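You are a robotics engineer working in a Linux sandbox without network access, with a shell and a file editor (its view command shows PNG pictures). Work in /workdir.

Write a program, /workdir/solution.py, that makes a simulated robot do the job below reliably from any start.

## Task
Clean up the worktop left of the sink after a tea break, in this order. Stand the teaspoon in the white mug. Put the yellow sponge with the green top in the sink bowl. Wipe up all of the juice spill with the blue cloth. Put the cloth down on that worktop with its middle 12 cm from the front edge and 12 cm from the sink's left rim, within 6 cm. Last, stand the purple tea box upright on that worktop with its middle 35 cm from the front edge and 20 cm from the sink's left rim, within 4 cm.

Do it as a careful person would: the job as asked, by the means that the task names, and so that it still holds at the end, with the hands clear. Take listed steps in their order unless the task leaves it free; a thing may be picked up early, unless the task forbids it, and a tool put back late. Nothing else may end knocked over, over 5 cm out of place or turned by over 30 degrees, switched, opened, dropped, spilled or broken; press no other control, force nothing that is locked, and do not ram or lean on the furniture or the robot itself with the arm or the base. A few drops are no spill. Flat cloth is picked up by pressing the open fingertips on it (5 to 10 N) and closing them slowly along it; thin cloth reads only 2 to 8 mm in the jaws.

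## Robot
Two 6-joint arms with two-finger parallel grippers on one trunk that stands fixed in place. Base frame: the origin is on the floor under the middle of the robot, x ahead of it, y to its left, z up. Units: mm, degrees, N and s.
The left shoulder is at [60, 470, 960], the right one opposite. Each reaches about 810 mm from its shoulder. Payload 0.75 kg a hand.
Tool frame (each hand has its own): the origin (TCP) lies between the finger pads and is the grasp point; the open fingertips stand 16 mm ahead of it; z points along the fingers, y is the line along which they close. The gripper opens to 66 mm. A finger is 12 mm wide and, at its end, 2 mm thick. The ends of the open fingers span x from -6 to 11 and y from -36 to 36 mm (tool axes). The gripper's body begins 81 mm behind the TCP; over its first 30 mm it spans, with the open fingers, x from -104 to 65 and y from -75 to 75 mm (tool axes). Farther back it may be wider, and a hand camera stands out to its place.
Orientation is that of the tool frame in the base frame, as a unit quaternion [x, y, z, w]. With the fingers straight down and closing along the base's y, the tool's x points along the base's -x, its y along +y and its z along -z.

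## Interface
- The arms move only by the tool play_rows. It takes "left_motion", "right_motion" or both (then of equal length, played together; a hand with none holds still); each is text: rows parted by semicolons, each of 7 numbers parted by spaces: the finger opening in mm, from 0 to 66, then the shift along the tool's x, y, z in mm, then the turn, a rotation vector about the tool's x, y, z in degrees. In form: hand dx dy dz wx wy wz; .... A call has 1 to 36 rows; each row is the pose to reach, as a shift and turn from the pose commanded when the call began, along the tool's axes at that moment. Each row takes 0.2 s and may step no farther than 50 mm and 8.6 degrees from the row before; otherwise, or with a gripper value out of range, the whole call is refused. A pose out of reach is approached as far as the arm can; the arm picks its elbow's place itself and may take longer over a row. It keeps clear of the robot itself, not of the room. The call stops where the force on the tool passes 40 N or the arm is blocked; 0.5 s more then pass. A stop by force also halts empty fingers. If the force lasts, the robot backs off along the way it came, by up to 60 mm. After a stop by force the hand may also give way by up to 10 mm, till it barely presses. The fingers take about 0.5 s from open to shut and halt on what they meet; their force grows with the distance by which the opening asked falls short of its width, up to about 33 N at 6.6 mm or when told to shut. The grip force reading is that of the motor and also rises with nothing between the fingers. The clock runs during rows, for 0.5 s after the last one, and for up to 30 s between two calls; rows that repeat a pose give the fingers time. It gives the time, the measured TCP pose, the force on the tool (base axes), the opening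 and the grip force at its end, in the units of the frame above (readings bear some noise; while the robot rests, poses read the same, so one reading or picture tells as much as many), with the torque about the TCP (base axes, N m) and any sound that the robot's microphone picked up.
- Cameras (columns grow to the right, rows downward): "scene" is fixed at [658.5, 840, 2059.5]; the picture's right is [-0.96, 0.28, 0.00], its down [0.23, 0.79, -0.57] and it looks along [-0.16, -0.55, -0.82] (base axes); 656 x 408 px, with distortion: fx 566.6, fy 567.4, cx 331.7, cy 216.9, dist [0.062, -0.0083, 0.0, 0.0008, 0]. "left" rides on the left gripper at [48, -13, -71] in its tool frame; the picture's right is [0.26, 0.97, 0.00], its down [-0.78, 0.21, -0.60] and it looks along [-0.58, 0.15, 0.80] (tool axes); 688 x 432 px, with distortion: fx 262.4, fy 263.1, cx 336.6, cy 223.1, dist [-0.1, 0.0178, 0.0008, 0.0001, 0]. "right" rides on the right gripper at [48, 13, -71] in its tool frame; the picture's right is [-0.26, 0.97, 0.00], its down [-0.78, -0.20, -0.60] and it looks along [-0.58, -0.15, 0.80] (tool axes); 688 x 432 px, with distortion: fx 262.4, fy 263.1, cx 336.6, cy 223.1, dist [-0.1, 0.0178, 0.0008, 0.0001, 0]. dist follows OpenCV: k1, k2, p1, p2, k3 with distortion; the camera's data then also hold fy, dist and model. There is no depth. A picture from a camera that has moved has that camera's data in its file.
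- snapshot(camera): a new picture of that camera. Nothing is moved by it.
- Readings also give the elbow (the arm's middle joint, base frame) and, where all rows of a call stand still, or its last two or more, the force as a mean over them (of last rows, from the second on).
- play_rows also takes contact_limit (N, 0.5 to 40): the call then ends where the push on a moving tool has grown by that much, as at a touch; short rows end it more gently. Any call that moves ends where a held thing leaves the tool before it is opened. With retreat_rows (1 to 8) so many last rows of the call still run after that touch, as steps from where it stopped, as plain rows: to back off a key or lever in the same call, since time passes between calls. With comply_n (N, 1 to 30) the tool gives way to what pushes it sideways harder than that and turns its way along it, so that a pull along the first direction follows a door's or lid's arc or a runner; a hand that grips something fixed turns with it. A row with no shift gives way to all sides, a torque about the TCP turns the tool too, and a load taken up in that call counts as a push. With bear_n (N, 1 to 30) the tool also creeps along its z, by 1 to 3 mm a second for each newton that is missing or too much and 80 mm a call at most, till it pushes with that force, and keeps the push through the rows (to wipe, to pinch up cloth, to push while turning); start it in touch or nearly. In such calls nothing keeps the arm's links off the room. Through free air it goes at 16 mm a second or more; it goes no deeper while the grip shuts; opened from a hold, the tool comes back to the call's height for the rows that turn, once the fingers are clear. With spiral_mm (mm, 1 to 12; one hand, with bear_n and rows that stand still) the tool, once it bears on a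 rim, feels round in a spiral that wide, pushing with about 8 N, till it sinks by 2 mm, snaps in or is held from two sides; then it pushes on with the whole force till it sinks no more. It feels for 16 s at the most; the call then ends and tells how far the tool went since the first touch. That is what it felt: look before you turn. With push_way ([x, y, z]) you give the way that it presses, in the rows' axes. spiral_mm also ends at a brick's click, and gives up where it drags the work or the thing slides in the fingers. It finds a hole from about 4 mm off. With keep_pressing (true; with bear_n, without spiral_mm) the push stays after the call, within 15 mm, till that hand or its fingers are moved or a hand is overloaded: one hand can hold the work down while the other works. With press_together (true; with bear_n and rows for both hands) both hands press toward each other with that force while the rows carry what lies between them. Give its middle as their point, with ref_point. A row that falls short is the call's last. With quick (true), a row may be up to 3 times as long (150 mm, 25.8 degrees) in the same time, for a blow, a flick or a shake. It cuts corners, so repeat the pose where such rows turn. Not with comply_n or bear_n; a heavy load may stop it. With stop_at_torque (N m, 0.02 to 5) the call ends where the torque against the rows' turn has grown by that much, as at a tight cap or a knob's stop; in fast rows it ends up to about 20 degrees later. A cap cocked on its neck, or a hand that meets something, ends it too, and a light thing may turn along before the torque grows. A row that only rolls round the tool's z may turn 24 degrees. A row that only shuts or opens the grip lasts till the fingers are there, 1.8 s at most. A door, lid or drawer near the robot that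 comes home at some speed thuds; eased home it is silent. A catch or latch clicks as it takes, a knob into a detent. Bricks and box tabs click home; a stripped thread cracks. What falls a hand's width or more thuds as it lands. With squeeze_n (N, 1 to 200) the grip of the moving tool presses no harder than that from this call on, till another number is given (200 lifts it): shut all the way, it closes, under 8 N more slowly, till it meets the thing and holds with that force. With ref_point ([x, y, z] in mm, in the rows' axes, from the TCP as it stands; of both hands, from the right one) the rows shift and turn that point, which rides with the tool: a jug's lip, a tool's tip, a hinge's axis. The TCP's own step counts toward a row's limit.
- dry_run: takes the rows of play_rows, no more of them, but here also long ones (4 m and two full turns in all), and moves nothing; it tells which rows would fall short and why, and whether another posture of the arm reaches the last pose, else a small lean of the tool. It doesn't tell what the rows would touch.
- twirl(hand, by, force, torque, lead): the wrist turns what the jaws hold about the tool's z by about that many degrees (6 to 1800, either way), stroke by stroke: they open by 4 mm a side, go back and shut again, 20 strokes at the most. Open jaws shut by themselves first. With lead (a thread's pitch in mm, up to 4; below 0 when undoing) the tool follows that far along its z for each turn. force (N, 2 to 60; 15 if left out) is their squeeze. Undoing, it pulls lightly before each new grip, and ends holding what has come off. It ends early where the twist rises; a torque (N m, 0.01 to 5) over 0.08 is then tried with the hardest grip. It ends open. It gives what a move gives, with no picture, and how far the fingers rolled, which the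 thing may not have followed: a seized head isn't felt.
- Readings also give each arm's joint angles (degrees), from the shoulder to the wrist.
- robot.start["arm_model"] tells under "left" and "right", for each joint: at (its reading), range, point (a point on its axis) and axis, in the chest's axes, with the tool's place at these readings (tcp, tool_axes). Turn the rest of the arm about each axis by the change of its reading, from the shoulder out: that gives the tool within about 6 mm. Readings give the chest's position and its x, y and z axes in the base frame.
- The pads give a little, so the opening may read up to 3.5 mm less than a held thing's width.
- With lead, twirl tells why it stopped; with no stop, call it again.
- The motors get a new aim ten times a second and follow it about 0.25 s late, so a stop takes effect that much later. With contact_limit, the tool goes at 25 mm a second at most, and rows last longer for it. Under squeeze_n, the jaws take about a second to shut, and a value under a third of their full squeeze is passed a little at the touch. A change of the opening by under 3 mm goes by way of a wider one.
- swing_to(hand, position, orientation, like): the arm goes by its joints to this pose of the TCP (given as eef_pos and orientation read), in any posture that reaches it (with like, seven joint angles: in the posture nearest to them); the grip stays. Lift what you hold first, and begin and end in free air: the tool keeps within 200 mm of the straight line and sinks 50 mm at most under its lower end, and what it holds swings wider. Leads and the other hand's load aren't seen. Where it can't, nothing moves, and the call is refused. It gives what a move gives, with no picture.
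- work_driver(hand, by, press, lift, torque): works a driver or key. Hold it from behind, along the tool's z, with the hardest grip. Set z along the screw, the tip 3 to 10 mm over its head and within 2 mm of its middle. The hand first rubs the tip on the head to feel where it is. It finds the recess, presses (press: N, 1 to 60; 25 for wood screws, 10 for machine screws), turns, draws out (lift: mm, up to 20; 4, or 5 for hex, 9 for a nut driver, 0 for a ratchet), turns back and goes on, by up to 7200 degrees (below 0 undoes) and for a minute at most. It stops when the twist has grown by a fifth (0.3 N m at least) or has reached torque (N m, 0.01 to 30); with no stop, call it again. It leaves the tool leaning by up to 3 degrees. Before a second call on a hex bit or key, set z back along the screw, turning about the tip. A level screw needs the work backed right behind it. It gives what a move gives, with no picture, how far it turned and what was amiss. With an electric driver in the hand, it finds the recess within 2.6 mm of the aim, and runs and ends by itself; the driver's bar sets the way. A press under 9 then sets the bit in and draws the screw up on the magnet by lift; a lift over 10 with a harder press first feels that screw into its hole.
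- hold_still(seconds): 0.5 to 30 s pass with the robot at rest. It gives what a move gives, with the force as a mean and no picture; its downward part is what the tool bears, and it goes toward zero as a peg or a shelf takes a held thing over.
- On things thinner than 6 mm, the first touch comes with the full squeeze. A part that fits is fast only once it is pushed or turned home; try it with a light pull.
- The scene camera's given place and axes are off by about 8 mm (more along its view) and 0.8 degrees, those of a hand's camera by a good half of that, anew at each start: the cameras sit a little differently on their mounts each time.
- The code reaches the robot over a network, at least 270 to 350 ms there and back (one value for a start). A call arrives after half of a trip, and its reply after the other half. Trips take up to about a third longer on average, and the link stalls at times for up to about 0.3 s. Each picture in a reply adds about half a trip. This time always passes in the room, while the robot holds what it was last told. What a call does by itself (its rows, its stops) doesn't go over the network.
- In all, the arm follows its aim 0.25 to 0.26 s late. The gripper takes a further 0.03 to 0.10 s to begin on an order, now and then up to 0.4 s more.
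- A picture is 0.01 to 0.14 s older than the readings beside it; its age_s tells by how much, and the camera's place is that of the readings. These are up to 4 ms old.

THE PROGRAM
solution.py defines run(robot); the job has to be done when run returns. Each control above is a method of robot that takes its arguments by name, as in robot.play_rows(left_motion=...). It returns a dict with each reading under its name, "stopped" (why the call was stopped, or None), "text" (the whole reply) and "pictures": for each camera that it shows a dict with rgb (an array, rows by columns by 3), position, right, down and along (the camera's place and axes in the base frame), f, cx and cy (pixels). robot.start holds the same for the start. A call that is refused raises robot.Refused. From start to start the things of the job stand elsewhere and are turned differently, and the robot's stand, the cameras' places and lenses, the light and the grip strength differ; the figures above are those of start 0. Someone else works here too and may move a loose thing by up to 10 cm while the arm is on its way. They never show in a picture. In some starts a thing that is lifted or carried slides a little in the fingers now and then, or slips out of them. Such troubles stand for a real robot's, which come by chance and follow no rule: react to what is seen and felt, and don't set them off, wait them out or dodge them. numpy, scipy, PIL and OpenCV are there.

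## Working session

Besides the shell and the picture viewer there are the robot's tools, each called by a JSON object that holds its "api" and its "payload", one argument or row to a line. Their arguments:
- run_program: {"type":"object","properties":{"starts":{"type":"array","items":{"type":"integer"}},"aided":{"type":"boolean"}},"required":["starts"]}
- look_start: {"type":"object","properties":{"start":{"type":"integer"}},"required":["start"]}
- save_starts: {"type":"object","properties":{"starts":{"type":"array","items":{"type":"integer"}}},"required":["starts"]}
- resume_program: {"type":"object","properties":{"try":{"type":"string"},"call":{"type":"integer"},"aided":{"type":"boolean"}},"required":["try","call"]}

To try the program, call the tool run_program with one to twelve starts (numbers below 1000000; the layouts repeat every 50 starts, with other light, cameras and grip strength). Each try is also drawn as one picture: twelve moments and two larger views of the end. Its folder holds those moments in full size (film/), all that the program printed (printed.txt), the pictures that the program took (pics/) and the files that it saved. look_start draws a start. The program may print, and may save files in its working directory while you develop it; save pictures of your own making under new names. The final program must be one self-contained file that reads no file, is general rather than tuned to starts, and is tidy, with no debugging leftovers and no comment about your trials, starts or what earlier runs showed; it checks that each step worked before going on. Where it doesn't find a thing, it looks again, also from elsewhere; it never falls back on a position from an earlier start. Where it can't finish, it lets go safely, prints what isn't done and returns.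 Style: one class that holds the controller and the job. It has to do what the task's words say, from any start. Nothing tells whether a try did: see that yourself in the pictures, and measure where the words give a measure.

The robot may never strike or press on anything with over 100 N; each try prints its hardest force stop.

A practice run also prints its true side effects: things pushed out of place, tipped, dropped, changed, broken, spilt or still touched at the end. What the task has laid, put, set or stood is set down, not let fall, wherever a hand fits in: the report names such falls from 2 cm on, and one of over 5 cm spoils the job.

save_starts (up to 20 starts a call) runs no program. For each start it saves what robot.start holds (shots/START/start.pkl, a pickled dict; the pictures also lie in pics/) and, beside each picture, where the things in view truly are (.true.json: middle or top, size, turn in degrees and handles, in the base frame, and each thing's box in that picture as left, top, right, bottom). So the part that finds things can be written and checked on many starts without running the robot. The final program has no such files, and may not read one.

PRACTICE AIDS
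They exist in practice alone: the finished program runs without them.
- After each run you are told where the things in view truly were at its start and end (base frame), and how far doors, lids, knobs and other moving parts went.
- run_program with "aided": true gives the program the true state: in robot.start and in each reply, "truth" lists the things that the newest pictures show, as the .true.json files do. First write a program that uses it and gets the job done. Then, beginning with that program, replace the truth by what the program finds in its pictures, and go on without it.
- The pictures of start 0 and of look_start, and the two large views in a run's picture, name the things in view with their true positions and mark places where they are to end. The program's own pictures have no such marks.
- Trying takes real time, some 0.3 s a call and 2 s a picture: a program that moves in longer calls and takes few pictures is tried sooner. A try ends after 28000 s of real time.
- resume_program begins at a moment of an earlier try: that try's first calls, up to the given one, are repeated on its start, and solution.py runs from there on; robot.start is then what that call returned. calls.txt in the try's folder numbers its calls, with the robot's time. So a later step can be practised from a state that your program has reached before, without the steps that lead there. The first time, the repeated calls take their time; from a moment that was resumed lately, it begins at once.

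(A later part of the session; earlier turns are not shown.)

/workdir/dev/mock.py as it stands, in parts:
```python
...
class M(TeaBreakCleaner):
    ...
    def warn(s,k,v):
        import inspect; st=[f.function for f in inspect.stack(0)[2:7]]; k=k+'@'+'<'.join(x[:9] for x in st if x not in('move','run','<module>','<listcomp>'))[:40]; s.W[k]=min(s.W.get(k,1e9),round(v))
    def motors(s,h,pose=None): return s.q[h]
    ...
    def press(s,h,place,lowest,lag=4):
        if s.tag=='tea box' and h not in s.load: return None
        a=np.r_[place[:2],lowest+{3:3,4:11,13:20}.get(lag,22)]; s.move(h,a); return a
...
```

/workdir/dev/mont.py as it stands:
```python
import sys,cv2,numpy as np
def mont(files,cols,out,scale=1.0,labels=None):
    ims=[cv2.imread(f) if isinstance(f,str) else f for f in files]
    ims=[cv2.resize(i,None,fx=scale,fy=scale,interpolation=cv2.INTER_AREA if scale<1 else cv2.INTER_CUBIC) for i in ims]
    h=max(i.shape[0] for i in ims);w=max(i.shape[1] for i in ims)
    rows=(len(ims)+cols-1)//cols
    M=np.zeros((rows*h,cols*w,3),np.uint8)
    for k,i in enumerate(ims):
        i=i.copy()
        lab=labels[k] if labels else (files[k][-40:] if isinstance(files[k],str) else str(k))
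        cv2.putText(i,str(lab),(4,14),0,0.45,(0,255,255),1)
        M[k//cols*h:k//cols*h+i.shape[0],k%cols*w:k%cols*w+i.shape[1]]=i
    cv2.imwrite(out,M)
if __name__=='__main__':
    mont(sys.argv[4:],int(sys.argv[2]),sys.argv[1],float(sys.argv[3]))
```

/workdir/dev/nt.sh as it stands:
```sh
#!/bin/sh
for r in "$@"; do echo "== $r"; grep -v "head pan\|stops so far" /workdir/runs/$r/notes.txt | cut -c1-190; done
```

```bash
cat /tmp/m1.txt /tmp/m2.txt
```

```text
0 1   ['the fingers do not get past the rim of the te', 'stand the tea box at its place'] 11s
1 1   ['the fingers do not get past the rim of the te', 'stand the tea box at its place'] 13s
2 1   ['the fingers do not get past the rim of the te', 'stand the tea box at its place'] 10s
3 1   ['the fingers do not get past the rim of the te', 'stand the tea box at its place'] 10s
4 1   ['the fingers do not get past the rim of the te', 'stand the tea box at its place'] 10s
5 1  {'hit tea box@press<pick<pick<stand_spo': 2, 'top@pick<pick<stand_spo<succeeds': -7, 'hit tea box@pick<pick<stand_spo<succeeds': 4} ['the fingers do not get past the rim of the te', 'stand the tea box at its place'] 12s
6 1  {'folded@insert_sp<stand_spo<succeeds': -152, 'folded@rise<insert_sp<stand_spo<succeeds': -152, 'folded@travel<behold<approach<pick<pick': -152, 'folded@travel<park<survey<take_stoc<succeeds': -153} ['the fingers do not get past the rim of the te', 'stand the tea box at its place'] 12s
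7 1  {'hit tea box@wipe_spil<succeeds': -4} ['the spoon has to be gripped anew to go into t', 'the fingers do not get past the rim of the te', 'stand the tea box at its place'] 14s
8 1   ['the fingers do not get past the rim of the te', 'stand the tea box at its place'] 12s
9 1   ['the fingers do not get past the rim of the te', 'stand the tea box at its place'] 11s
10 1   ['the spoon has to be gripped anew to go into t', 'the fingers do not get past the rim of the te', 'stand the tea box at its place'] 17s
11 1   ['the fingers do not get past the rim of the te', 'stand the tea box at its place'] 12s
12 1  {'hit mug@wipe_spil<succeeds': 0} ['the fingers do not get past the rim of the te', 'stand the tea box at its place'] 12s
13 1   ['the fingers do not get past the rim of the te', 'stand the tea box at its place'] 12s
14 1   ['the fingers do not get past the rim of the te', 'stand the tea box at its place'] 12s
15 1   ['the fingers do not get past the rim of the te', 'stand the tea box at its place'] 15s
16 1   ['the fingers do not get past the rim of the te', 'stand the tea box at its place'] 12s
17 1   ['the fingers do not get past the rim of the te', 'stand the tea box at its place'] 11s
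18 1   ['the fingers do not get past the rim of the te', 'stand the tea box at its place'] 11s
19 1   ['the fingers do not get past the rim of the te', 'stand the tea box at its place'] 12s
0 2  {'hit tea box@travel<approach<pick<pick<stand_spo': 3, 'hit tea box@settle<approach<pick<pick': 3, 'hit tea box@pick<pick<stand_spo<succeeds': 3, 'hit tea box@press<pick<pick<stand_spo': 3} ['the fingers do not get past the rim of the te', 'stand the tea box at its place'] 14s
1 2   ['the fingers do not get past the rim of the te', 'stand the tea box at its place'] 11s
2 2   ['the fingers do not get past the rim of the te', 'stand the tea box at its place'] 12s
3 2   ['the fingers do not get past the rim of the te', 'stand the tea box at its place'] 14s
4 2   ['the fingers do not get past the rim of the te', 'stand the tea box at its place'] 14s
5 2   ['the fingers do not get past the rim of the te', 'stand the tea box at its place'] 14s
6 2  {'folded@insert_sp<stand_spo<succeeds': -152, 'folded@rise<insert_sp<stand_spo<succeeds': -152} ['the fingers do not get past the rim of the te', 'stand the tea box at its place'] 10s
7 2  {'hit tea box@wipe_spil<succeeds': -1} ['the fingers do not get past the rim of the te', 'stand the tea box at its place'] 10s
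8 2  {'hit mug@press<pick<pick<stand_spo': -3, 'hit mug@pick<pick<stand_spo<succeeds': -6, 'hit mug@rise<pick<pick<stand_spo': -6, 'hit mug@insert_sp<stand_spo<succeeds': 0, 'hit mug@press<insert_sp<stand_spo<succeeds': 2, 'elbow@clings<shed_spon<set_down<sink_spon': 35} ['the fingers do not get past the rim of the te', 'stand the tea box at its place'] 42s
9 2   ['the fingers do not get past the rim of the te', 'stand the tea box at its place'] 33s
10 2   ['the fingers do not get past the rim of the te', 'stand the tea box at its place'] 13s
11 2   ['the fingers do not get past the rim of the te', 'stand the tea box at its place'] 11s
12 2  {'top@press<pick<pick<stand_spo': -9, 'top@pick<pick<stand_spo<succeeds': -8, 'top@rise<pick<pick<stand_spo': 4, 'top@press<lower_loa<set_down<put_back': -7, 'top@rise<set_down<put_back<succeeds': -24} ['the spoon has to be gripped anew to go into t', 'the fingers do not get past the rim of the te', 'stand the tea box at its place'] 24s
13 2   ['the fingers do not get past the rim of the te', 'stand the tea box at its place'] 11s
14 2   ['the fingers do not get past the rim of the te', 'stand the tea box at its place'] 11s
15 2   ['the fingers do not get past the rim of the te', 'stand the tea box at its place'] 9s
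16 2   ['the fingers do not get past the rim of the te', 'stand the tea box at its place'] 5s
17 2   ['the fingers do not get past the rim of the te', 'stand the tea box at its place'] 5s
18 2   ['the fingers do not get past the rim of the te', 'stand the tea box at its place'] 6s
19 2   ['the fingers do not get past the rim of the te', 'stand the tea box at its place'] 5s
0 10   ['the fingers do not get past the rim of the te', 'stand the tea box at its place'] 13s
1 10   ['the fingers do not get past the rim of the te', 'stand the tea box at its place'] 12s
2 10   ['the fingers do not get past the rim of the te', 'stand the tea box at its place'] 11s
3 10  {'hit mug@wipe_spil<succeeds': 2} ['the fingers do not get past the rim of the te', 'stand the tea box at its place'] 9s
4 10   ['the fingers do not get past the rim of the te', 'stand the tea box at its place'] 10s
5 10   ['the fingers do not get past the rim of the te', 'stand the tea box at its place'] 10s
6 10  {'trunk@pick<pick<sink_spon<succeeds': 6, 'trunk@rise<pick<pick<sink_spon': 6} ['the fingers do not get past the rim of the te', 'stand the tea box at its place'] 12s
7 10  {'hit tea box@wipe_spil<succeeds': -6} ['the fingers do not get past the rim of the te', 'stand the tea box at its place'] 9s
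8 10   ['the fingers do not get past the rim of the te', 'stand the tea box at its place'] 10s
9 10   ['the fingers do not get past the rim of the te', 'stand the tea box at its place'] 11s
10 10   ['the fingers do not get past the rim of the te', 'stand the tea box at its place'] 11s
11 10   ['the fingers do not get past the rim of the te', 'stand the tea box at its place'] 9s
12 10   ['the fingers do not get past the rim of the te', 'stand the tea box at its place'] 10s
13 10   ['the fingers do not get past the rim of the te', 'stand the tea box at its place'] 11s
14 10   ['the fingers do not get past the rim of the te', 'stand the tea box at its place'] 11s
15 10   ['the fingers do not get past the rim of the te', 'stand the tea box at its place'] 11s
16 10  {'hit mug@insert_sp<stand_spo<succeeds': 0, 'hit mug@press<insert_sp<stand_spo<succeeds': 0, 'folded@insert_sp<stand_spo<succeeds': -151, 'folded@rise<insert_sp<stand_spo<succeeds': -151} ['the fingers do not get past the rim of the te', 'stand the tea box at its place'] 12s
17 10  {'elbow@clings<shed_spon<set_down<sink_spon': 30} ['the fingers do not get past the rim of the te', 'stand the tea box at its place'] 13s
18 10   ['the fingers do not get past the rim of the te', 'stand the tea box at its place'] 10s
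19 10  {'top@press<pick<pick<stand_spo': 6, 'top@pick<pick<stand_spo<succeeds': 3, 'top@rise<pick<pick<stand_spo': 3} ['the fingers do not get past the rim of the te', 'stand the tea box at its place'] 11s
0 3  {'folded@insert_sp<stand_spo<succeeds': -150, 'folded@rise<insert_sp<stand_spo<succeeds': -150} ['the fingers do not get past the rim of the te', 'stand the tea box at its place'] 12s
1 3   ['the fingers do not get past the rim of the te', 'stand the tea box at its place'] 10s
2 3   ['the fingers do not get past the rim of the te', 'stand the tea box at its place'] 8s
3 3  {'hit mug@wipe_spil<succeeds': -10} ['the fingers do not get past the rim of the te', 'stand the tea box at its place'] 12s
4 3  {'hit mug@insert_sp<stand_spo<succeeds': 5, 'hit mug@press<insert_sp<stand_spo<succeeds': 5} ['the fingers do not get past the rim of the te', 'stand the tea box at its place'] 11s
5 3   ['the fingers do not get past the rim of the te', 'stand the tea box at its place'] 12s
6 3  {'folded@insert_sp<stand_spo<succeeds': -154, 'folded@rise<insert_sp<stand_spo<succeeds': -154} ['the fingers do not get past the rim of the te', 'stand the tea box at its place'] 13s
7 3   ['the fingers do not get past the rim of the te', 'stand the tea box at its place'] 13s
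8 3  {'top@press<pick<pick<stand_spo': 6, 'top@pick<pick<stand_spo<succeeds': 3, 'top@rise<pick<pick<stand_spo': 3} ['the fingers do not get past the rim of the te', 'stand the tea box at its place'] 13s
9 3   ['the fingers do not get past the rim of the te', 'stand the tea box at its place'] 10s
10 3   ['the spoon has to be gripped anew to go into t', 'the fingers do not get past the rim of the te', 'stand the tea box at its place'] 15s
11 3   ['the fingers do not get past the rim of the te', 'stand the tea box at its place'] 55s
12 3  {'top@press<pick<pick<stand_spo': -8, 'top@pick<pick<stand_spo<succeeds': -7, 'hit tea box@settle<approach<pick<pick': 1, 'hit tea box@pick<pick<sink_spon<succeeds': -3, 'hit tea box@rise<pick<pick<sink_spon': -1, 'hit tea box@travel<lower_loa<set_down<sink_spon<succ': 0} ['the fingers do not get past the rim of the te', 'stand the tea box at its place'] 18s
13 3   ['the fingers do not get past the rim of the te', 'stand the tea box at its place'] 12s
14 3   ['the fingers do not get past the rim of the te', 'stand the tea box at its place'] 10s
15 3   ['the fingers do not get past the rim of the te', 'stand the tea box at its place'] 8s
16 3   ['the fingers do not get past the rim of the te', 'stand the tea box at its place'] 9s
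17 3   ['the fingers do not get past the rim of the te', 'stand the tea box at its place'] 11s
18 3   ['the fingers do not get past the rim of the te', 'stand the tea box at its place'] 12s
19 3  {'top@press<pick<pick<stand_spo': 6, 'top@pick<pick<stand_spo<succeeds': 3, 'top@rise<pick<pick<stand_spo': 3, 'hit tea box@travel<lower_loa<set_down<lay_cloth<succ': 1} ['the fingers do not get past the rim of the te', 'stand the tea box at its place'] 13s
```

```bash
cd /workdir && sed -i "s/if s.tag=='tea box' and h not in s.load: return None/if s.tag=='tea box' and h not in s.load: return s.move(h,np.r_[place[:2],lowest])/" dev/mock.py && sed -i "s/'<module>','<listcomp>'/'<module>','<listcomp>','succeeds'/" dev/mock.py; sh dev/nt.sh 021_start52 021_start5 021_start59 021_start63; grep -h "handle" runs/021_*/notes.txt runs/019_*/notes.txt
```

```text
== 021_start52
34 level left 1.00
34 level right 4.00
40 spoon found [562.  263.5 850.   60. ] closer [-0.5 -0.9  0.   0. ] 0.99 shift [-1.  0.  0.]
51 spoon gripped [-1.6  1.8 -0.8] 7.30
52 insertion 3.70
67 spoon down [669.1 361.9 966. ] [ 1.1  1.  -0.2]
77 handle [  0.   0.   0. 141.] 0.00 0.00
124 handle [  0.   0.   0. 141.] 0.00 0.00
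171 handle [  0.   0.   0. 141.] 0.00 0.00
218 handle [  0.   0.   0. 144.] 0.00 0.00
265 handle [  0.   0.   0. 141.] 0.00 0.00
313 sponge found [414.5  60.3 850.   59. ] closer [-0.4  0.3  0.   0.5] 0.99 shift [-0.   0.5  0. ]
316 sponge gripped [-1.8  0.7 -1.6] 56.70
330 set down sponge 3.38 [ 596.8 -216.   736.2] [ 596.8 -216.   724.2] [ 599.9 -212.5  730.8] 56.70
334 clings 1 0
336 clings -1 0
338 sponge area 7648.00
352 cloth [ 387.3 -151.6  850. ] [ 385.1 -146.4  875. ] [ 385.1 -146.4  858. ] [ 387.  -148.6  872.5]
358 cloth width 9.70
372 wipe [  0.   0. -21.] [603.9  20.6 877. ]
385 juice left 0
394 set down cloth 4.74 [446.   67.  872.6] [446.   67.  875.6] [447.6  64.9 880.4] 9.40
403 cloth at [ 18.3 -13.3   0. ]
409 tea box found [418.1 223.8 850.   95. ] closer [-1.6  7.   0.  -5.5] 0.99 shift [ 4.7 -1.  -5.3]
425 tea box gripped [-1.5  1.1  0.4] 62.40
436 set down tea box 0.12 [679.4 146.9 917.8] [679.4 146.9 914.8] [682.  147.2 920.8] 59.70
440 box at [687.  144.4 850.  153.5] [678. 147. 850.]
== 021_start5
34 level left -1.00
34 level right 0.00
40 spoon found [457.8 236.  850.  157.5] closer [ 0.5 -0.2  0.   0. ] 0.93 shift [-0.5 -0.   0. ]
51 spoon gripped [-1.1 -1.1  0.5] 7.20
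52 insertion 6.52
66 spoon down None [ 2.   0.2 -2.7]
76 handle [  4.1  -2.9   0.  325.5] 1.00 0.99
83 sponge found [352.1 -36.7 850.    9. ] closer [-1.6  0.7  0.  -0.5] 0.99 shift [1.4 0.9 0.3]
86 sponge gripped [-0.3 -1.3  0.5] 63.10
99 set down sponge 0.82 [ 556.8 -265.3  732.2] [ 556.8 -265.3  723.2] [ 557.4 -264.2  729.1] 52.90
103 clings 1 358
105 t 199.30 ['stopped in row 2 (right hand): the held thing left the tool; the commanded pose is now the measured one']
110 clings 1 350
112 t 210.50 ['stopped in row 2 (right hand): the held thing left the tool; the commanded pose is now the measured one']
117 clings 1 192
124 clings 1 345
126 t 232.90 ['stopped in row 1 (right hand): the held thing left the tool; the commanded pose is now the measured one']
170 sponge area 7328.00
183 cloth [ 341.9 -205.4  850. ] [ 332.5 -181.6  875. ] [ 332.5 -181.6  861. ] [ 334.9 -184.   873. ]
189 cloth width 9.00
203 wipe [  0.   0. -21.] [554.4 -26.7 876.8]
216 juice left 0
226 set down cloth 10.45 [383.8  -5.4 872.9] [383.8  -5.4 872.9] [383.4  -7.8 879.6] 8.40
235 cloth at [ 12.7 -28.6   0. ]
241 tea box found [335.6 146.9 850.  111. ] closer [-1.3  3.3  0.  -2. ] 0.99 shift [ 2.5 -0.  -2.4]
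256 tea box gripped [-2.4  0.1  0.9] 60.00
266 set down tea box 0.06 [637.5  92.2 918. ] [637.5  92.2 918. ] [637.9  92.1 920.7] 59.70
270 box at [642.8  92.1 850.  147.5] [635.5  93.4 850. ]
== 021_start59
34 level left -1.00
34 level right 2.00
40 spoon found [440.9  95.7 850.  186.5] closer [-0.4 -0.6  0.   0. ] 0.91 shift [ 0.5 -0.5  0.1]
51 spoon gripped [ 0.1 -0.9  1.3] 1.60
65 set down spoon 2.35 [525.8 122.3 865.9] [525.8 122.3 859.9] [526.9 122.  866. ] 1.10
113 handle [  0.   0.   0. 150.] 0.00 0.00
119 spoon found [439.1 118.4 850.  183.5] closer [-0.4 -2.   0.   1.5] 0.98 shift [ 0.6  0.3 -0.1]
127 spoon gripped [-0.2  1.7 -1.8] 0.00
174 handle [  0.   0.   0. 150.] 0.00 0.00
180 spoon found [438.  119.7 850.  170. ] closer [-0.3 -2.   0.   1. ] 0.64 shift [ 0.1 -0.4  0.1]
190 spoon gripped [-0.7 -0.7 -0.1] 1.20
197 set down spoon 4.29 [527.4 126.7 867.2] [527.4 126.7 882.2] [527.  126.8 885.7] 1.20
245 handle [  0.   0.   0. 150.] 0.00 0.00
251 spoon found [447.5 167.9 850.  156. ] closer [-4.6  2.   0.   0. ] 0.99 shift [ 5.  0. -0.]
261 spoon gripped [-0.9  3.1  0.5] 7.00
262 insertion 14.42
277 spoon down [491.9 293.  957.2] [ 0.5 -1.  -2.7]
287 handle [  2.6  -1.5   0.  328.5] 1.00 0.98
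294 sponge found [425.4   2.7 850.   75.5] closer [0.  0.  0.  0.5] 0.99 shift [-0. -0.  0.]
297 sponge gripped [ 1.1 -0.7  1.5] 56.50
309 set down sponge 1.93 [ 552.9 -263.   732.3] [ 552.9 -263.   726.3] [ 552.9 -260.   728.4] 56.50
313 clings 1 0
315 clings -1 0
317 sponge area 7200.00
331 cloth [ 343.4 -202.   850. ] [ 333.9 -178.2  875. ] [ 333.9 -178.2  858. ] [ 335.8 -180.9  873.1]
337 cloth width 9.40
350 wipe [  0.   0. -18.] [556.4 -27.4 875.8]
363 juice left 0
372 set down cloth 4.61 [385.2  12.2 873.3] [385.2  12.2 876.3] [386.4  11.8 882.2] 8.80
381 cloth at [11.1 -7.2  0. ]
387 tea box found [344.  166.  850.   90.5] closer [-1. -5.  0. -2.] 0.99 shift [-3.3 -1.   3.7]
403 tea box gripped [2.5 0.9 2.8] 64.70
414 set down tea box 0.03 [636.8  97.9 913.3] [636.8  97.9 910.3] [638.3  97.1 916.2] 64.70
418 box at [640.5  96.9 850.  149. ] [636.2  97.8 850. ]
== 021_start63
34 level left -2.00
34 level right -1.00
40 spoon found [456.8 123.2 850.  249.5] closer [-1.3 -0.6  0.   0. ] 0.99 shift [1. 1. 0.]
53 spoon gripped [-0.   0.9  0.9] 7.30
54 insertion 2.62
69 spoon down [525.9 361.9 963.6] [ 1.6 -2.7 -1.5]
79 handle [  3.9  -1.    0.  345. ] 1.00 0.99
86 sponge found [419.4 -23.2 850.   34. ] closer [-1.   0.5  0.   0. ] 0.99 shift [ 0.5  1.  -0.1]
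89 sponge gripped [2.7 0.9 2.6] 56.10
101 set down sponge 0.68 [ 550.5 -261.7  730.7] [ 550.5 -261.7  724.7] [ 550.3 -263.1  726.5] 55.90
105 clings 1 11
107 clings -1 341
113 clings 1 0
115 clings -1 331
122 clings 1 0
124 clings -1 0
126 sponge area 7024.00
145 cloth [ 343.6 -203.9  850. ] [ 334.1 -180.1  875. ] [ 334.1 -180.1  861. ] [ 335.8 -182.8  873.6]
151 cloth width 8.80
165 wipe [  0.   0. -21.] [550.8 -20.3 875. ]
178 juice left 0
187 set down cloth 4.54 [385.4  10.8 873.2] [385.4  10.8 876.2] [385.7   9.5 881.4] 8.20
196 cloth at [ 21.3 -20.6   0. ]
202 tea box found [337.6 180.1 850.   74.5] closer [ 0.1  3.1  0.  -2. ] 0.99 shift [-2.   0.8  2.3]
217 tea box gripped [-0.3 -0.5 -0.9] 62.30
229 set down tea box 0.11 [635.3  97.3 917.8] [635.3  97.3 911.8] [638.4  96.7 917.6] 59.50
233 box at [643.1  96.5 850.  149. ] [635.8  97.2 850. ]
76 handle [  4.1  -2.9   0.  325.5] 1.00 0.99
77 handle [  0.   0.   0. 141.] 0.00 0.00
124 handle [  0.   0.   0. 141.] 0.00 0.00
171 handle [  0.   0.   0. 141.] 0.00 0.00
218 handle [  0.   0.   0. 144.] 0.00 0.00
265 handle [  0.   0.   0. 141.] 0.00 0.00
79 handle [  3.7  -1.4   0.  339. ] 1.00 0.99
113 handle [  0.   0.   0. 150.] 0.00 0.00
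174 handle [  0.   0.   0. 150.] 0.00 0.00
245 handle [  0.   0.   0. 150.] 0.00 0.00
287 handle [  2.6  -1.5   0.  328.5] 1.00 0.98
77 handle [  1.4  -0.4   0.  300. ] 1.00 0.91
85 handle [  2.   -1.6   0.  310.5] 1.00 0.99
79 handle [  3.9  -1.    0.  345. ] 1.00 0.99
77 handle [  6.3  -1.7   0.  346. ] 1.00 0.99
77 handle [  2.6  -3.    0.  312. ] 1.00 0.99
78 handle [  2.   -0.2   0.  352.5] 1.00 0.99
76 handle [  2.9  -2.    0.  325.5] 1.00 0.99
75 handle [  1.9  -0.6   0.  337.5] 1.00 0.99
99 handle [  0.   0.   0. 162.] 0.00 0.00
139 handle [  2.3  -0.9   0.  339.5] 1.00 0.99
77 handle [  3.9  -1.    0.  345. ] 1.00 0.99
77 handle [1.9 1.3 0.  6.5] 1.00 0.99
97 handle [  0.   0.   0. 141.] 0.00 0.00
136 handle [  2.   -1.5   0.  323.5] 1.00 0.99
```

```bash
cd /workdir && cat dev/sn2.py dev/lab.py dev/tr.py; python3 dev/sn2.py 2 021_start52:55-78
```

```text
# RUN:i RUN:j ... cols
import pickle,sys,numpy as np; sys.path.insert(0,'/workdir/dev')
from mont import mont
cols=int(sys.argv[1]); S=[];N=[]
for a in sys.argv[2:]:
    run,rng=a.split(':'); L=pickle.load(open(f'/workdir/runs/{run}/log.pkl','rb'))
    for part in rng.split(','):
        lo,hi=(map(int,part.split('-')) if '-' in part else (int(part),)*2)
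        for i in range(lo,min(hi+1,len(L))):
            n,k,r=L[i]
            if n=='snapshot': S.append(list(r['pictures'].values())[0]['rgb'][...,::-1]); N.append(run.split('start')[1]+':'+str(i))
mont([(255*(s/255.)**.7).astype(np.uint8) for s in S],cols,'/workdir/v/a.jpg',min(1,1700/cols/688),N)
from ld import *
c,r=rload(sys.argv[1]); V=[c.at(int(i)) for i in sys.argv[2:]]
mont([g(v['rgb']) for v in V]+[PAL[c.colours(v)] for v in V],len(V),'v/a.jpg',min(1,1700/688/len(V)))
# trace: RUN a b [names]
from ld import *
c,r=rload(sys.argv[1]); a,b=int(sys.argv[2]),int(sys.argv[3]); last={}; h='left'
f=lambda v:' '.join('%.0f'%x for x in v)
for i,(n,k,x) in enumerate(r.L[:b+1]):
    o=''
    for t in x.get('truth') or []:
        if t['name'] not in('teaspoon','sponge','tea box','mug white','blue cloth'): continue
        p=np.r_[t.get('centre',t.get('top')),t.get('yaw',0),t.get('tilt',0)]
        if t['name'] in last and np.abs(p-last[t['name']]).max()>1.5: o+=' | %s %s'%(t['name'],f(p)); last[t['name']]=p
        last.setdefault(t['name'],p)
    if i<a: continue
    if n=='snapshot': print(i,'snap',k['camera'],o) if o else 0; continue
    if n=='play_rows': h='left' if 'left_motion' in k else 'right'
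    c.state=x; p,R=c.pose(h)
    print(i,h[0],k.get(h+'_motion','').count(';')+1,f(p),'ln %.0f'%np.degrees(np.arccos(-R[2,2])),'F',f(x[h+'_ft_force']),'w',x[h+'_gripper_width'],('q '+f(c.motors(h))) if len(sys.argv)>4 else '','STOP' if x['stopped'] else '',o)
```

View /workdir/v/a.jpg

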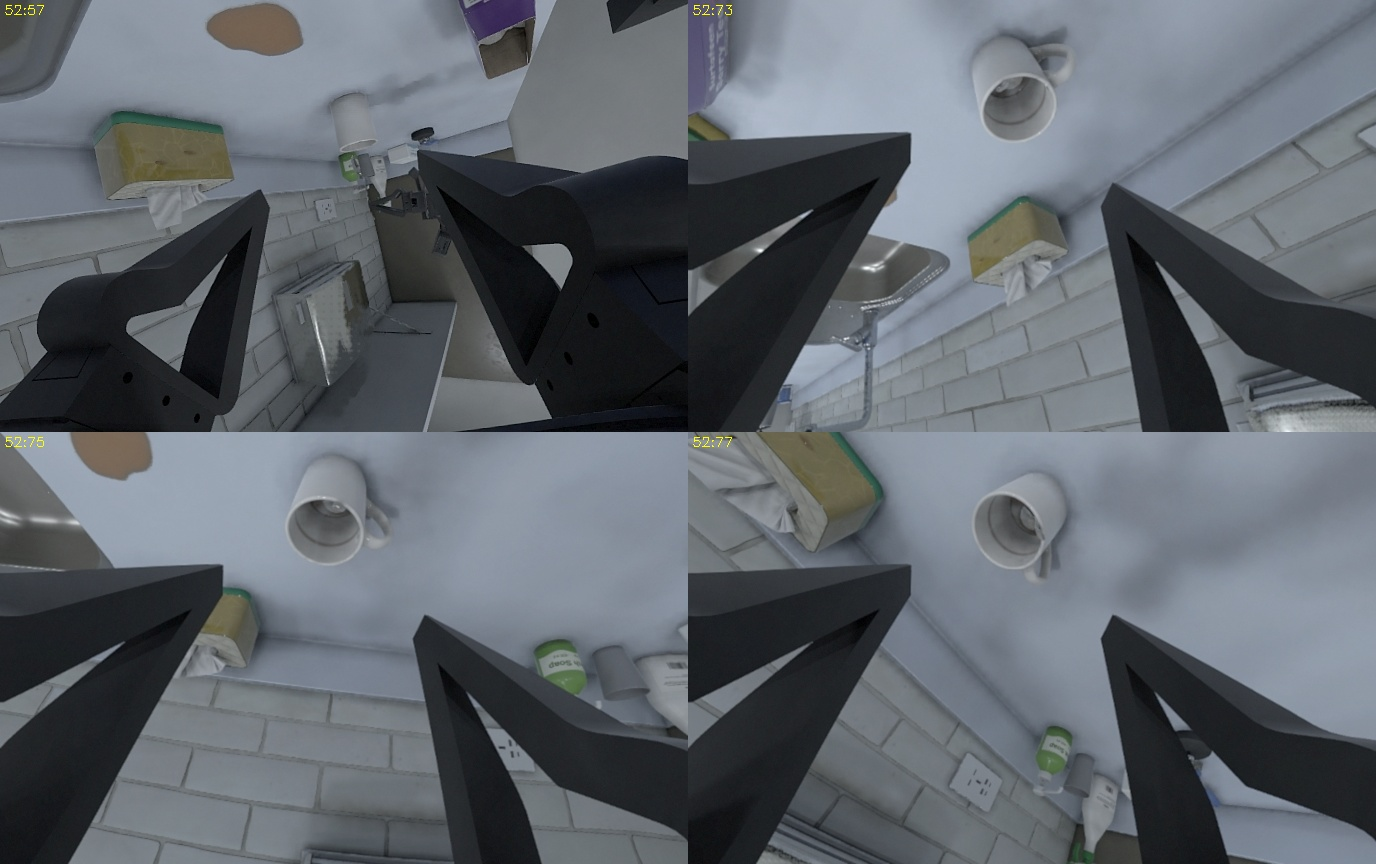

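```bash
cd /workdir; cd dev && python3 tr.py 021_start5 83 140 | cut -c1-150; cd ..; python3 dev/sn2.py 3 021_start5:83,103-124
```

```text
84 r 2 357 -35 903 ln 10 F 2 3 6 w 65.8   
85 r 7 358 -36 870 ln 10 F -7 -7 5 w 65.8   
86 r 6 358 -37 870 ln 10 F 0 1 8 w 63.1    | sponge 352 -34 866 0 0
87 r 5 359 -37 895 ln 10 F 1 0 -8 w 56.7    | sponge 353 -34 892 0 0
88 r 29 558 -264 770 ln 9 F -5 -2 4 w 56.7    | sponge 555 -259 766 0 0
89 r 4 557 -264 755 ln 10 F -13 -4 6 w 56.7    | sponge 554 -260 752 0 0
90 r 2 557 -265 751 ln 10 F -16 -6 5 w 56.7    | sponge 553 -260 748 0 0
91 r 2 557 -265 749 ln 10 F -10 -3 5 w 56.7    | sponge 554 -260 746 0 0
92 r 2 557 -265 746 ln 10 F -11 -4 6 w 56.7    | sponge 554 -260 743 0 0
93 r 2 556 -265 741 ln 10 F -20 -8 5 w 56.7    | sponge 553 -261 738 0 0
94 r 2 556 -266 739 ln 10 F -16 -6 6 w 56.7    | sponge 553 -261 736 0 0
95 r 2 556 -265 736 ln 10 F -16 -7 6 w 56.7    | sponge 553 -261 733 0 0
96 r 2 556 -266 732 ln 10 F -20 -8 6 w 56.7    | sponge 553 -261 729 0 0
97 r 2 557 -265 730 ln 10 F -13 -5 5 w 56.7    | sponge 553 -261 727 0 0
98 r 2 557 -264 729 ln 10 F -17 -7 9 w 53.0   
99 r 2 557 -264 729 ln 10 F -28 -11 14 w 52.9   
100 r 2 558 -266 730 ln 10 F -2 -2 0 w 66.0    | sponge 555 -262 725 0 0
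101 r 8 556 -268 769 ln 11 F 4 0 -8 w 66.0    | sponge 556 -259 730 0 0
102 r 2 553 -254 770 ln 10 F 9 4 -7 w 66.0    | sponge 553 -245 731 0 0
104 r 4 557 -266 751 ln 10 F -8 -2 6 w 66.0    | sponge 560 -260 725 0 0
105 r 2 558 -267 750 ln 9 F 4 3 0 w 35.3  STOP 
106 r 3 557 -268 748 ln 10 F -17 -5 7 w 35.2    | sponge 560 -262 725 0 0
107 r 2 557 -268 748 ln 10 F 6 3 -1 w 65.8   
108 r 4 552 -269 763 ln 11 F 13 4 -9 w 65.8    | sponge 558 -261 727 0 0
109 r 5 557 -255 775 ln 10 F -24 -11 2 w 65.8    | sponge 561 -244 733 0 0
111 r 4 556 -266 751 ln 10 F 4 2 5 w 65.8    | sponge 563 -258 725 0 0
112 r 2 556 -267 751 ln 10 F 6 2 1 w 35.7  STOP  | sponge 564 -260 726 0 0
113 r 3 556 -267 750 ln 10 F -23 -8 7 w 34.8   
114 r 2 556 -267 750 ln 10 F 6 2 -0 w 66.0   
115 r 4 554 -269 766 ln 11 F 22 10 -9 w 66.0    | sponge 564 -262 732 0 0
116 r 4 556 -256 775 ln 10 F -18 -9 2 w 66.0    | sponge 568 -253 735 0 0
118 r 4 555 -267 756 ln 10 F 2 2 5 w 66.0    | sponge 567 -259 725 0 0
119 r 2 555 -267 755 ln 10 F -17 -6 7 w 34.6   
120 r 2 555 -267 755 ln 10 F 3 1 -0 w 65.9   
121 r 4 530 -272 732 ln 11 F 24 9 -9 w 65.9   
122 r 7 558 -268 780 ln 10 F -16 -5 4 w 65.9    | sponge 575 -259 737 0 0
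123 r 3 554 -256 770 ln 10 F -18 -9 5 w 65.9    | sponge 578 -249 732 0 0
125 r 3 557 -266 754 ln 10 F 4 1 4 w 65.9    | sponge 579 -255 726 0 0
126 r 2 557 -266 753 ln 10 F 4 1 1 w 34.8  STOP  | sponge 579 -257 726 0 0
127 r 3 555 -267 751 ln 10 F -4 -1 6 w 35.2   
128 r 2 555 -267 751 ln 10 F 6 2 -0 w 66.0   
129 r 1 554 -267 751 ln 10 F 5 1 0 w 66.0   
130 l 2 271 479 1131 ln 0 F 1 -0 -0 w 66.1   
131 l 2 270 479 1132 ln 1 F 7 2 3 w 66.1   
132 l 2 269 479 1132 ln 0 F -6 -1 -6 w 66.1   
133 r 2 554 -267 750 ln 10 F -6 -2 1 w 66.0   
134 r 6 554 -269 807 ln 11 F -0 0 -9 w 66.0   
135 r 17 521 -283 1021 ln 10 F 2 1 -7 w 66.0   
136 r 9 310 -332 1144 ln 1 F 12 6 6 w 66.0   
138 r 13 419 -201 1089 ln 10 F -17 -12 -10 w 66.0   
140 r 12 331 -129 1128 ln 11 F 4 4 -3 w 66.0   
```

View /workdir/v/a.jpg

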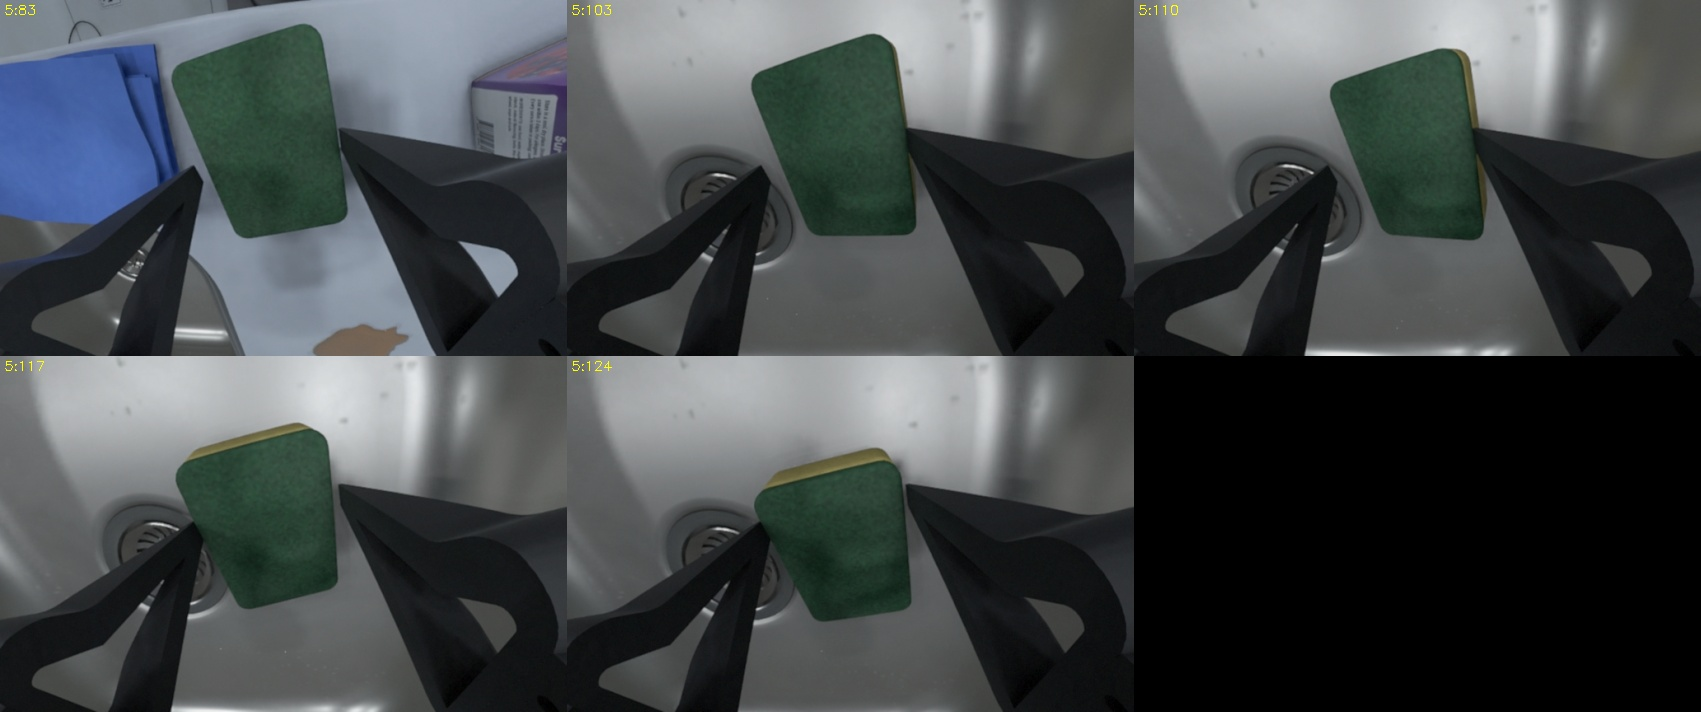

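```bash
cd /workdir && for d in runs/018_* runs/019_* runs/021_*; do echo "$(basename $d) w=$(grep 'set down sponge' $d/notes.txt | awk '{print $NF}' | tr '\n' ' ') $(grep clings $d/notes.txt | awk '{printf "%s:%s ", $3,$4}')"; done; cd dev; python3 tr.py 021_start59 41 68 | cut -c1-120;  python3 tr.py 021_start59 120 130 | cut -c1-120; python3 tr.py 021_start59 181 200 | cut -c1-120; cd ..; python3 dev/sn2.py 3 021_start59:40,119,180,251 021_start54:40 021_start61:40
```

```text
018_start1 w=56.50 40.40  1:0 -1:0 1:371 1:0 -1:0 
018_start19 w=49.90  1:361 1:0 -1:0 
018_start5 w=51.30  1:22 1:0 -1:0 
018_start7 w=37.30  1:0 -1:183 1:0 -1:0 
019_start0 w=29.40  1:0 -1:0 
019_start1 w=56.50 56.40  1:0 -1:0 1:261 1:247 1:280 1:368 1:297 1:312 
019_start12 w=56.20 57.60  1:0 -1:0 1:0 -1:0 
019_start16 w=56.30  1:200 1:217 1:346 1:350 1:271 1:350 
019_start18 w=56.50  1:346 1:315 1:331 1:349 1:307 1:263 
019_start3 w=27.20  1:0 -1:0 
019_start6 w=55.30  1:0 -1:0 
019_start8 w=25.80 26.20  1:0 -1:0 1:0 -1:0 
021_start5 w=52.90  1:358 1:350 1:192 1:345 
021_start52 w=56.70  1:0 -1:0 
021_start54 w=56.10  1:0 -1:343 1:0 -1:350 1:0 -1:310 1:0 -1:0 
021_start59 w=56.50  1:0 -1:0 
021_start60 w=54.40  1:0 -1:0 
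021_start61 w=39.10  1:0 -1:0 
021_start63 w=55.90  1:11 -1:341 1:0 -1:331 1:0 -1:0 
021_start64 w=57.50  1:0 -1:294 1:0 -1:320 1:0 -1:0 
41 l 3 529 109 884 ln 14 F -14 10 0 w 28.1   
42 l 3 528 109 881 ln 14 F 6 -4 7 w 28.1   
43 l 2 528 109 879 ln 14 F 5 -3 7 w 28.1   
44 l 2 528 109 877 ln 14 F 5 -4 6 w 28.1   
45 l 2 528 109 871 ln 14 F -2 1 4 w 28.1   
46 l 2 528 109 870 ln 14 F 6 -4 6 w 28.1   
47 l 2 528 109 869 ln 14 F 3 -1 9 w 28.2   
48 l 2 528 109 868 ln 14 F 8 -5 14 w 28.6   
49 l 1 529 109 867 ln 14 F 14 -8 14 w 15.9   
50 l 2 529 109 867 ln 14 F 15 -8 17 w 15.9   
51 l 2 529 108 866 ln 14 F -5 5 8 w 1.6    | teaspoon 484 109 860 175 72
52 l 5 527 110 887 ln 13 F -2 2 -9 w 1.6    | teaspoon 482 111 882 176 73
53 l 1 527 109 889 ln 13 F 1 -0 -8 w 1.6    | teaspoon 482 110 884 176 73
54 l 2 526 109 911 ln 14 F -0 1 -9 w 1.6    | teaspoon 482 110 906 176 73
55 l 4 527 122 900 ln 15 F 20 -13 -2 w 1.6    | teaspoon 484 116 894 -175 72
56 l 4 527 123 891 ln 15 F 6 -4 6 w 1.6    | teaspoon 483 117 885 -175 72
57 l 2 526 123 887 ln 15 F -2 1 4 w 1.6    | teaspoon 483 117 881 -175 72
58 l 2 525 124 882 ln 14 F -8 6 2 w 1.6    | teaspoon 482 118 876 -175 73
59 l 2 527 123 881 ln 14 F 2 -0 5 w 1.6   
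60 l 2 527 123 879 ln 14 F 4 -4 6 w 1.6    | teaspoon 483 117 873 -175 72
61 l 2 526 123 876 ln 14 F 6 -4 6 w 1.6    | teaspoon 483 117 870 -175 72
62 l 2 527 122 873 ln 14 F 6 -3 6 w 1.6    | teaspoon 483 117 867 -175 72
63 l 2 527 122 870 ln 14 F 6 -4 6 w 1.6    | teaspoon 483 116 863 -175 72
64 l 2 527 123 867 ln 15 F -1 0 4 w 1.5    | teaspoon 483 117 861 -175 72
65 l 2 527 122 866 ln 15 F 2 -1 8 w 1.1   
66 l 2 527 115 875 ln 16 F 2 -4 4 w 65.2    | teaspoon 482 125 857 -178 13
67 l 8 526 121 911 ln 12 F -21 15 -5 w 66.1   
68 l 2 526 121 912 ln 12 F -20 13 -5 w 66.1   
120 l 3 528 128 881 ln 14 F 27 -17 -0 w 28.0   
121 l 3 527 129 879 ln 14 F 8 -6 5 w 28.0   
122 l 2 528 128 878 ln 14 F 6 -4 6 w 28.0   
123 l 2 527 129 874 ln 14 F 0 -0 4 w 28.0   
124 l 2 528 129 873 ln 14 F 5 -4 5 w 28.0   
125 l 1 528 129 872 ln 14 F 2 -2 5 w 15.0   
126 l 2 528 129 869 ln 14 F 0 1 6 w 15.0   
127 l 2 528 130 868 ln 14 F -5 3 4 w 0.0    | teaspoon 481 121 857 176 13
128 l 1 527 130 867 ln 14 F -4 2 3 w 0.0   
129 l 2 526 121 874 ln 15 F 8 -9 4 w 64.7    | teaspoon 481 115 857 169 13
130 l 5 527 127 924 ln 13 F -5 3 -8 w 65.9   
181 l 3 527 108 885 ln 14 F 12 -7 -4 w 28.0   
182 l 3 527 108 880 ln 14 F 12 -7 4 w 28.0   
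183 l 2 527 108 878 ln 14 F 11 -6 6 w 28.0   
184 l 2 527 108 875 ln 14 F 11 -6 5 w 28.0   
185 l 2 527 108 873 ln 14 F 9 -6 5 w 28.0   
186 l 2 525 109 870 ln 14 F -13 9 2 w 28.0   
187 l 2 526 108 870 ln 14 F -3 2 5 w 28.0   
188 l 1 527 107 869 ln 14 F 2 -1 4 w 14.9   
189 l 2 527 107 867 ln 14 F 10 -7 8 w 14.9   
190 l 2 527 107 867 ln 14 F 8 -4 6 w 1.2    | teaspoon 482 120 862 158 72
191 l 5 525 108 892 ln 14 F -4 2 -9 w 1.2    | teaspoon 480 121 888 159 72
192 l 1 526 107 894 ln 14 F -0 1 -8 w 1.2   
193 l 2 525 107 917 ln 14 F -3 2 -9 w 1.2    | teaspoon 480 120 912 159 72
194 l 4 529 126 902 ln 14 F 26 -18 0 w 1.2    | teaspoon 483 130 896 172 72
195 l 4 526 127 888 ln 14 F -20 13 -3 w 1.2    | teaspoon 480 131 882 172 73
196 l 2 526 127 887 ln 14 F -4 3 4 w 1.2   
197 l 2 527 127 886 ln 14 F 2 -1 5 w 1.2    | teaspoon 482 131 879 171 73
198 l 2 528 128 885 ln 14 F -12 7 -2 w 66.1    | teaspoon 486 153 857 157 5
199 l 7 526 128 933 ln 14 F -4 1 -9 w 66.1   
200 l 2 527 128 935 ln 14 F -3 1 -8 w 66.1   
```

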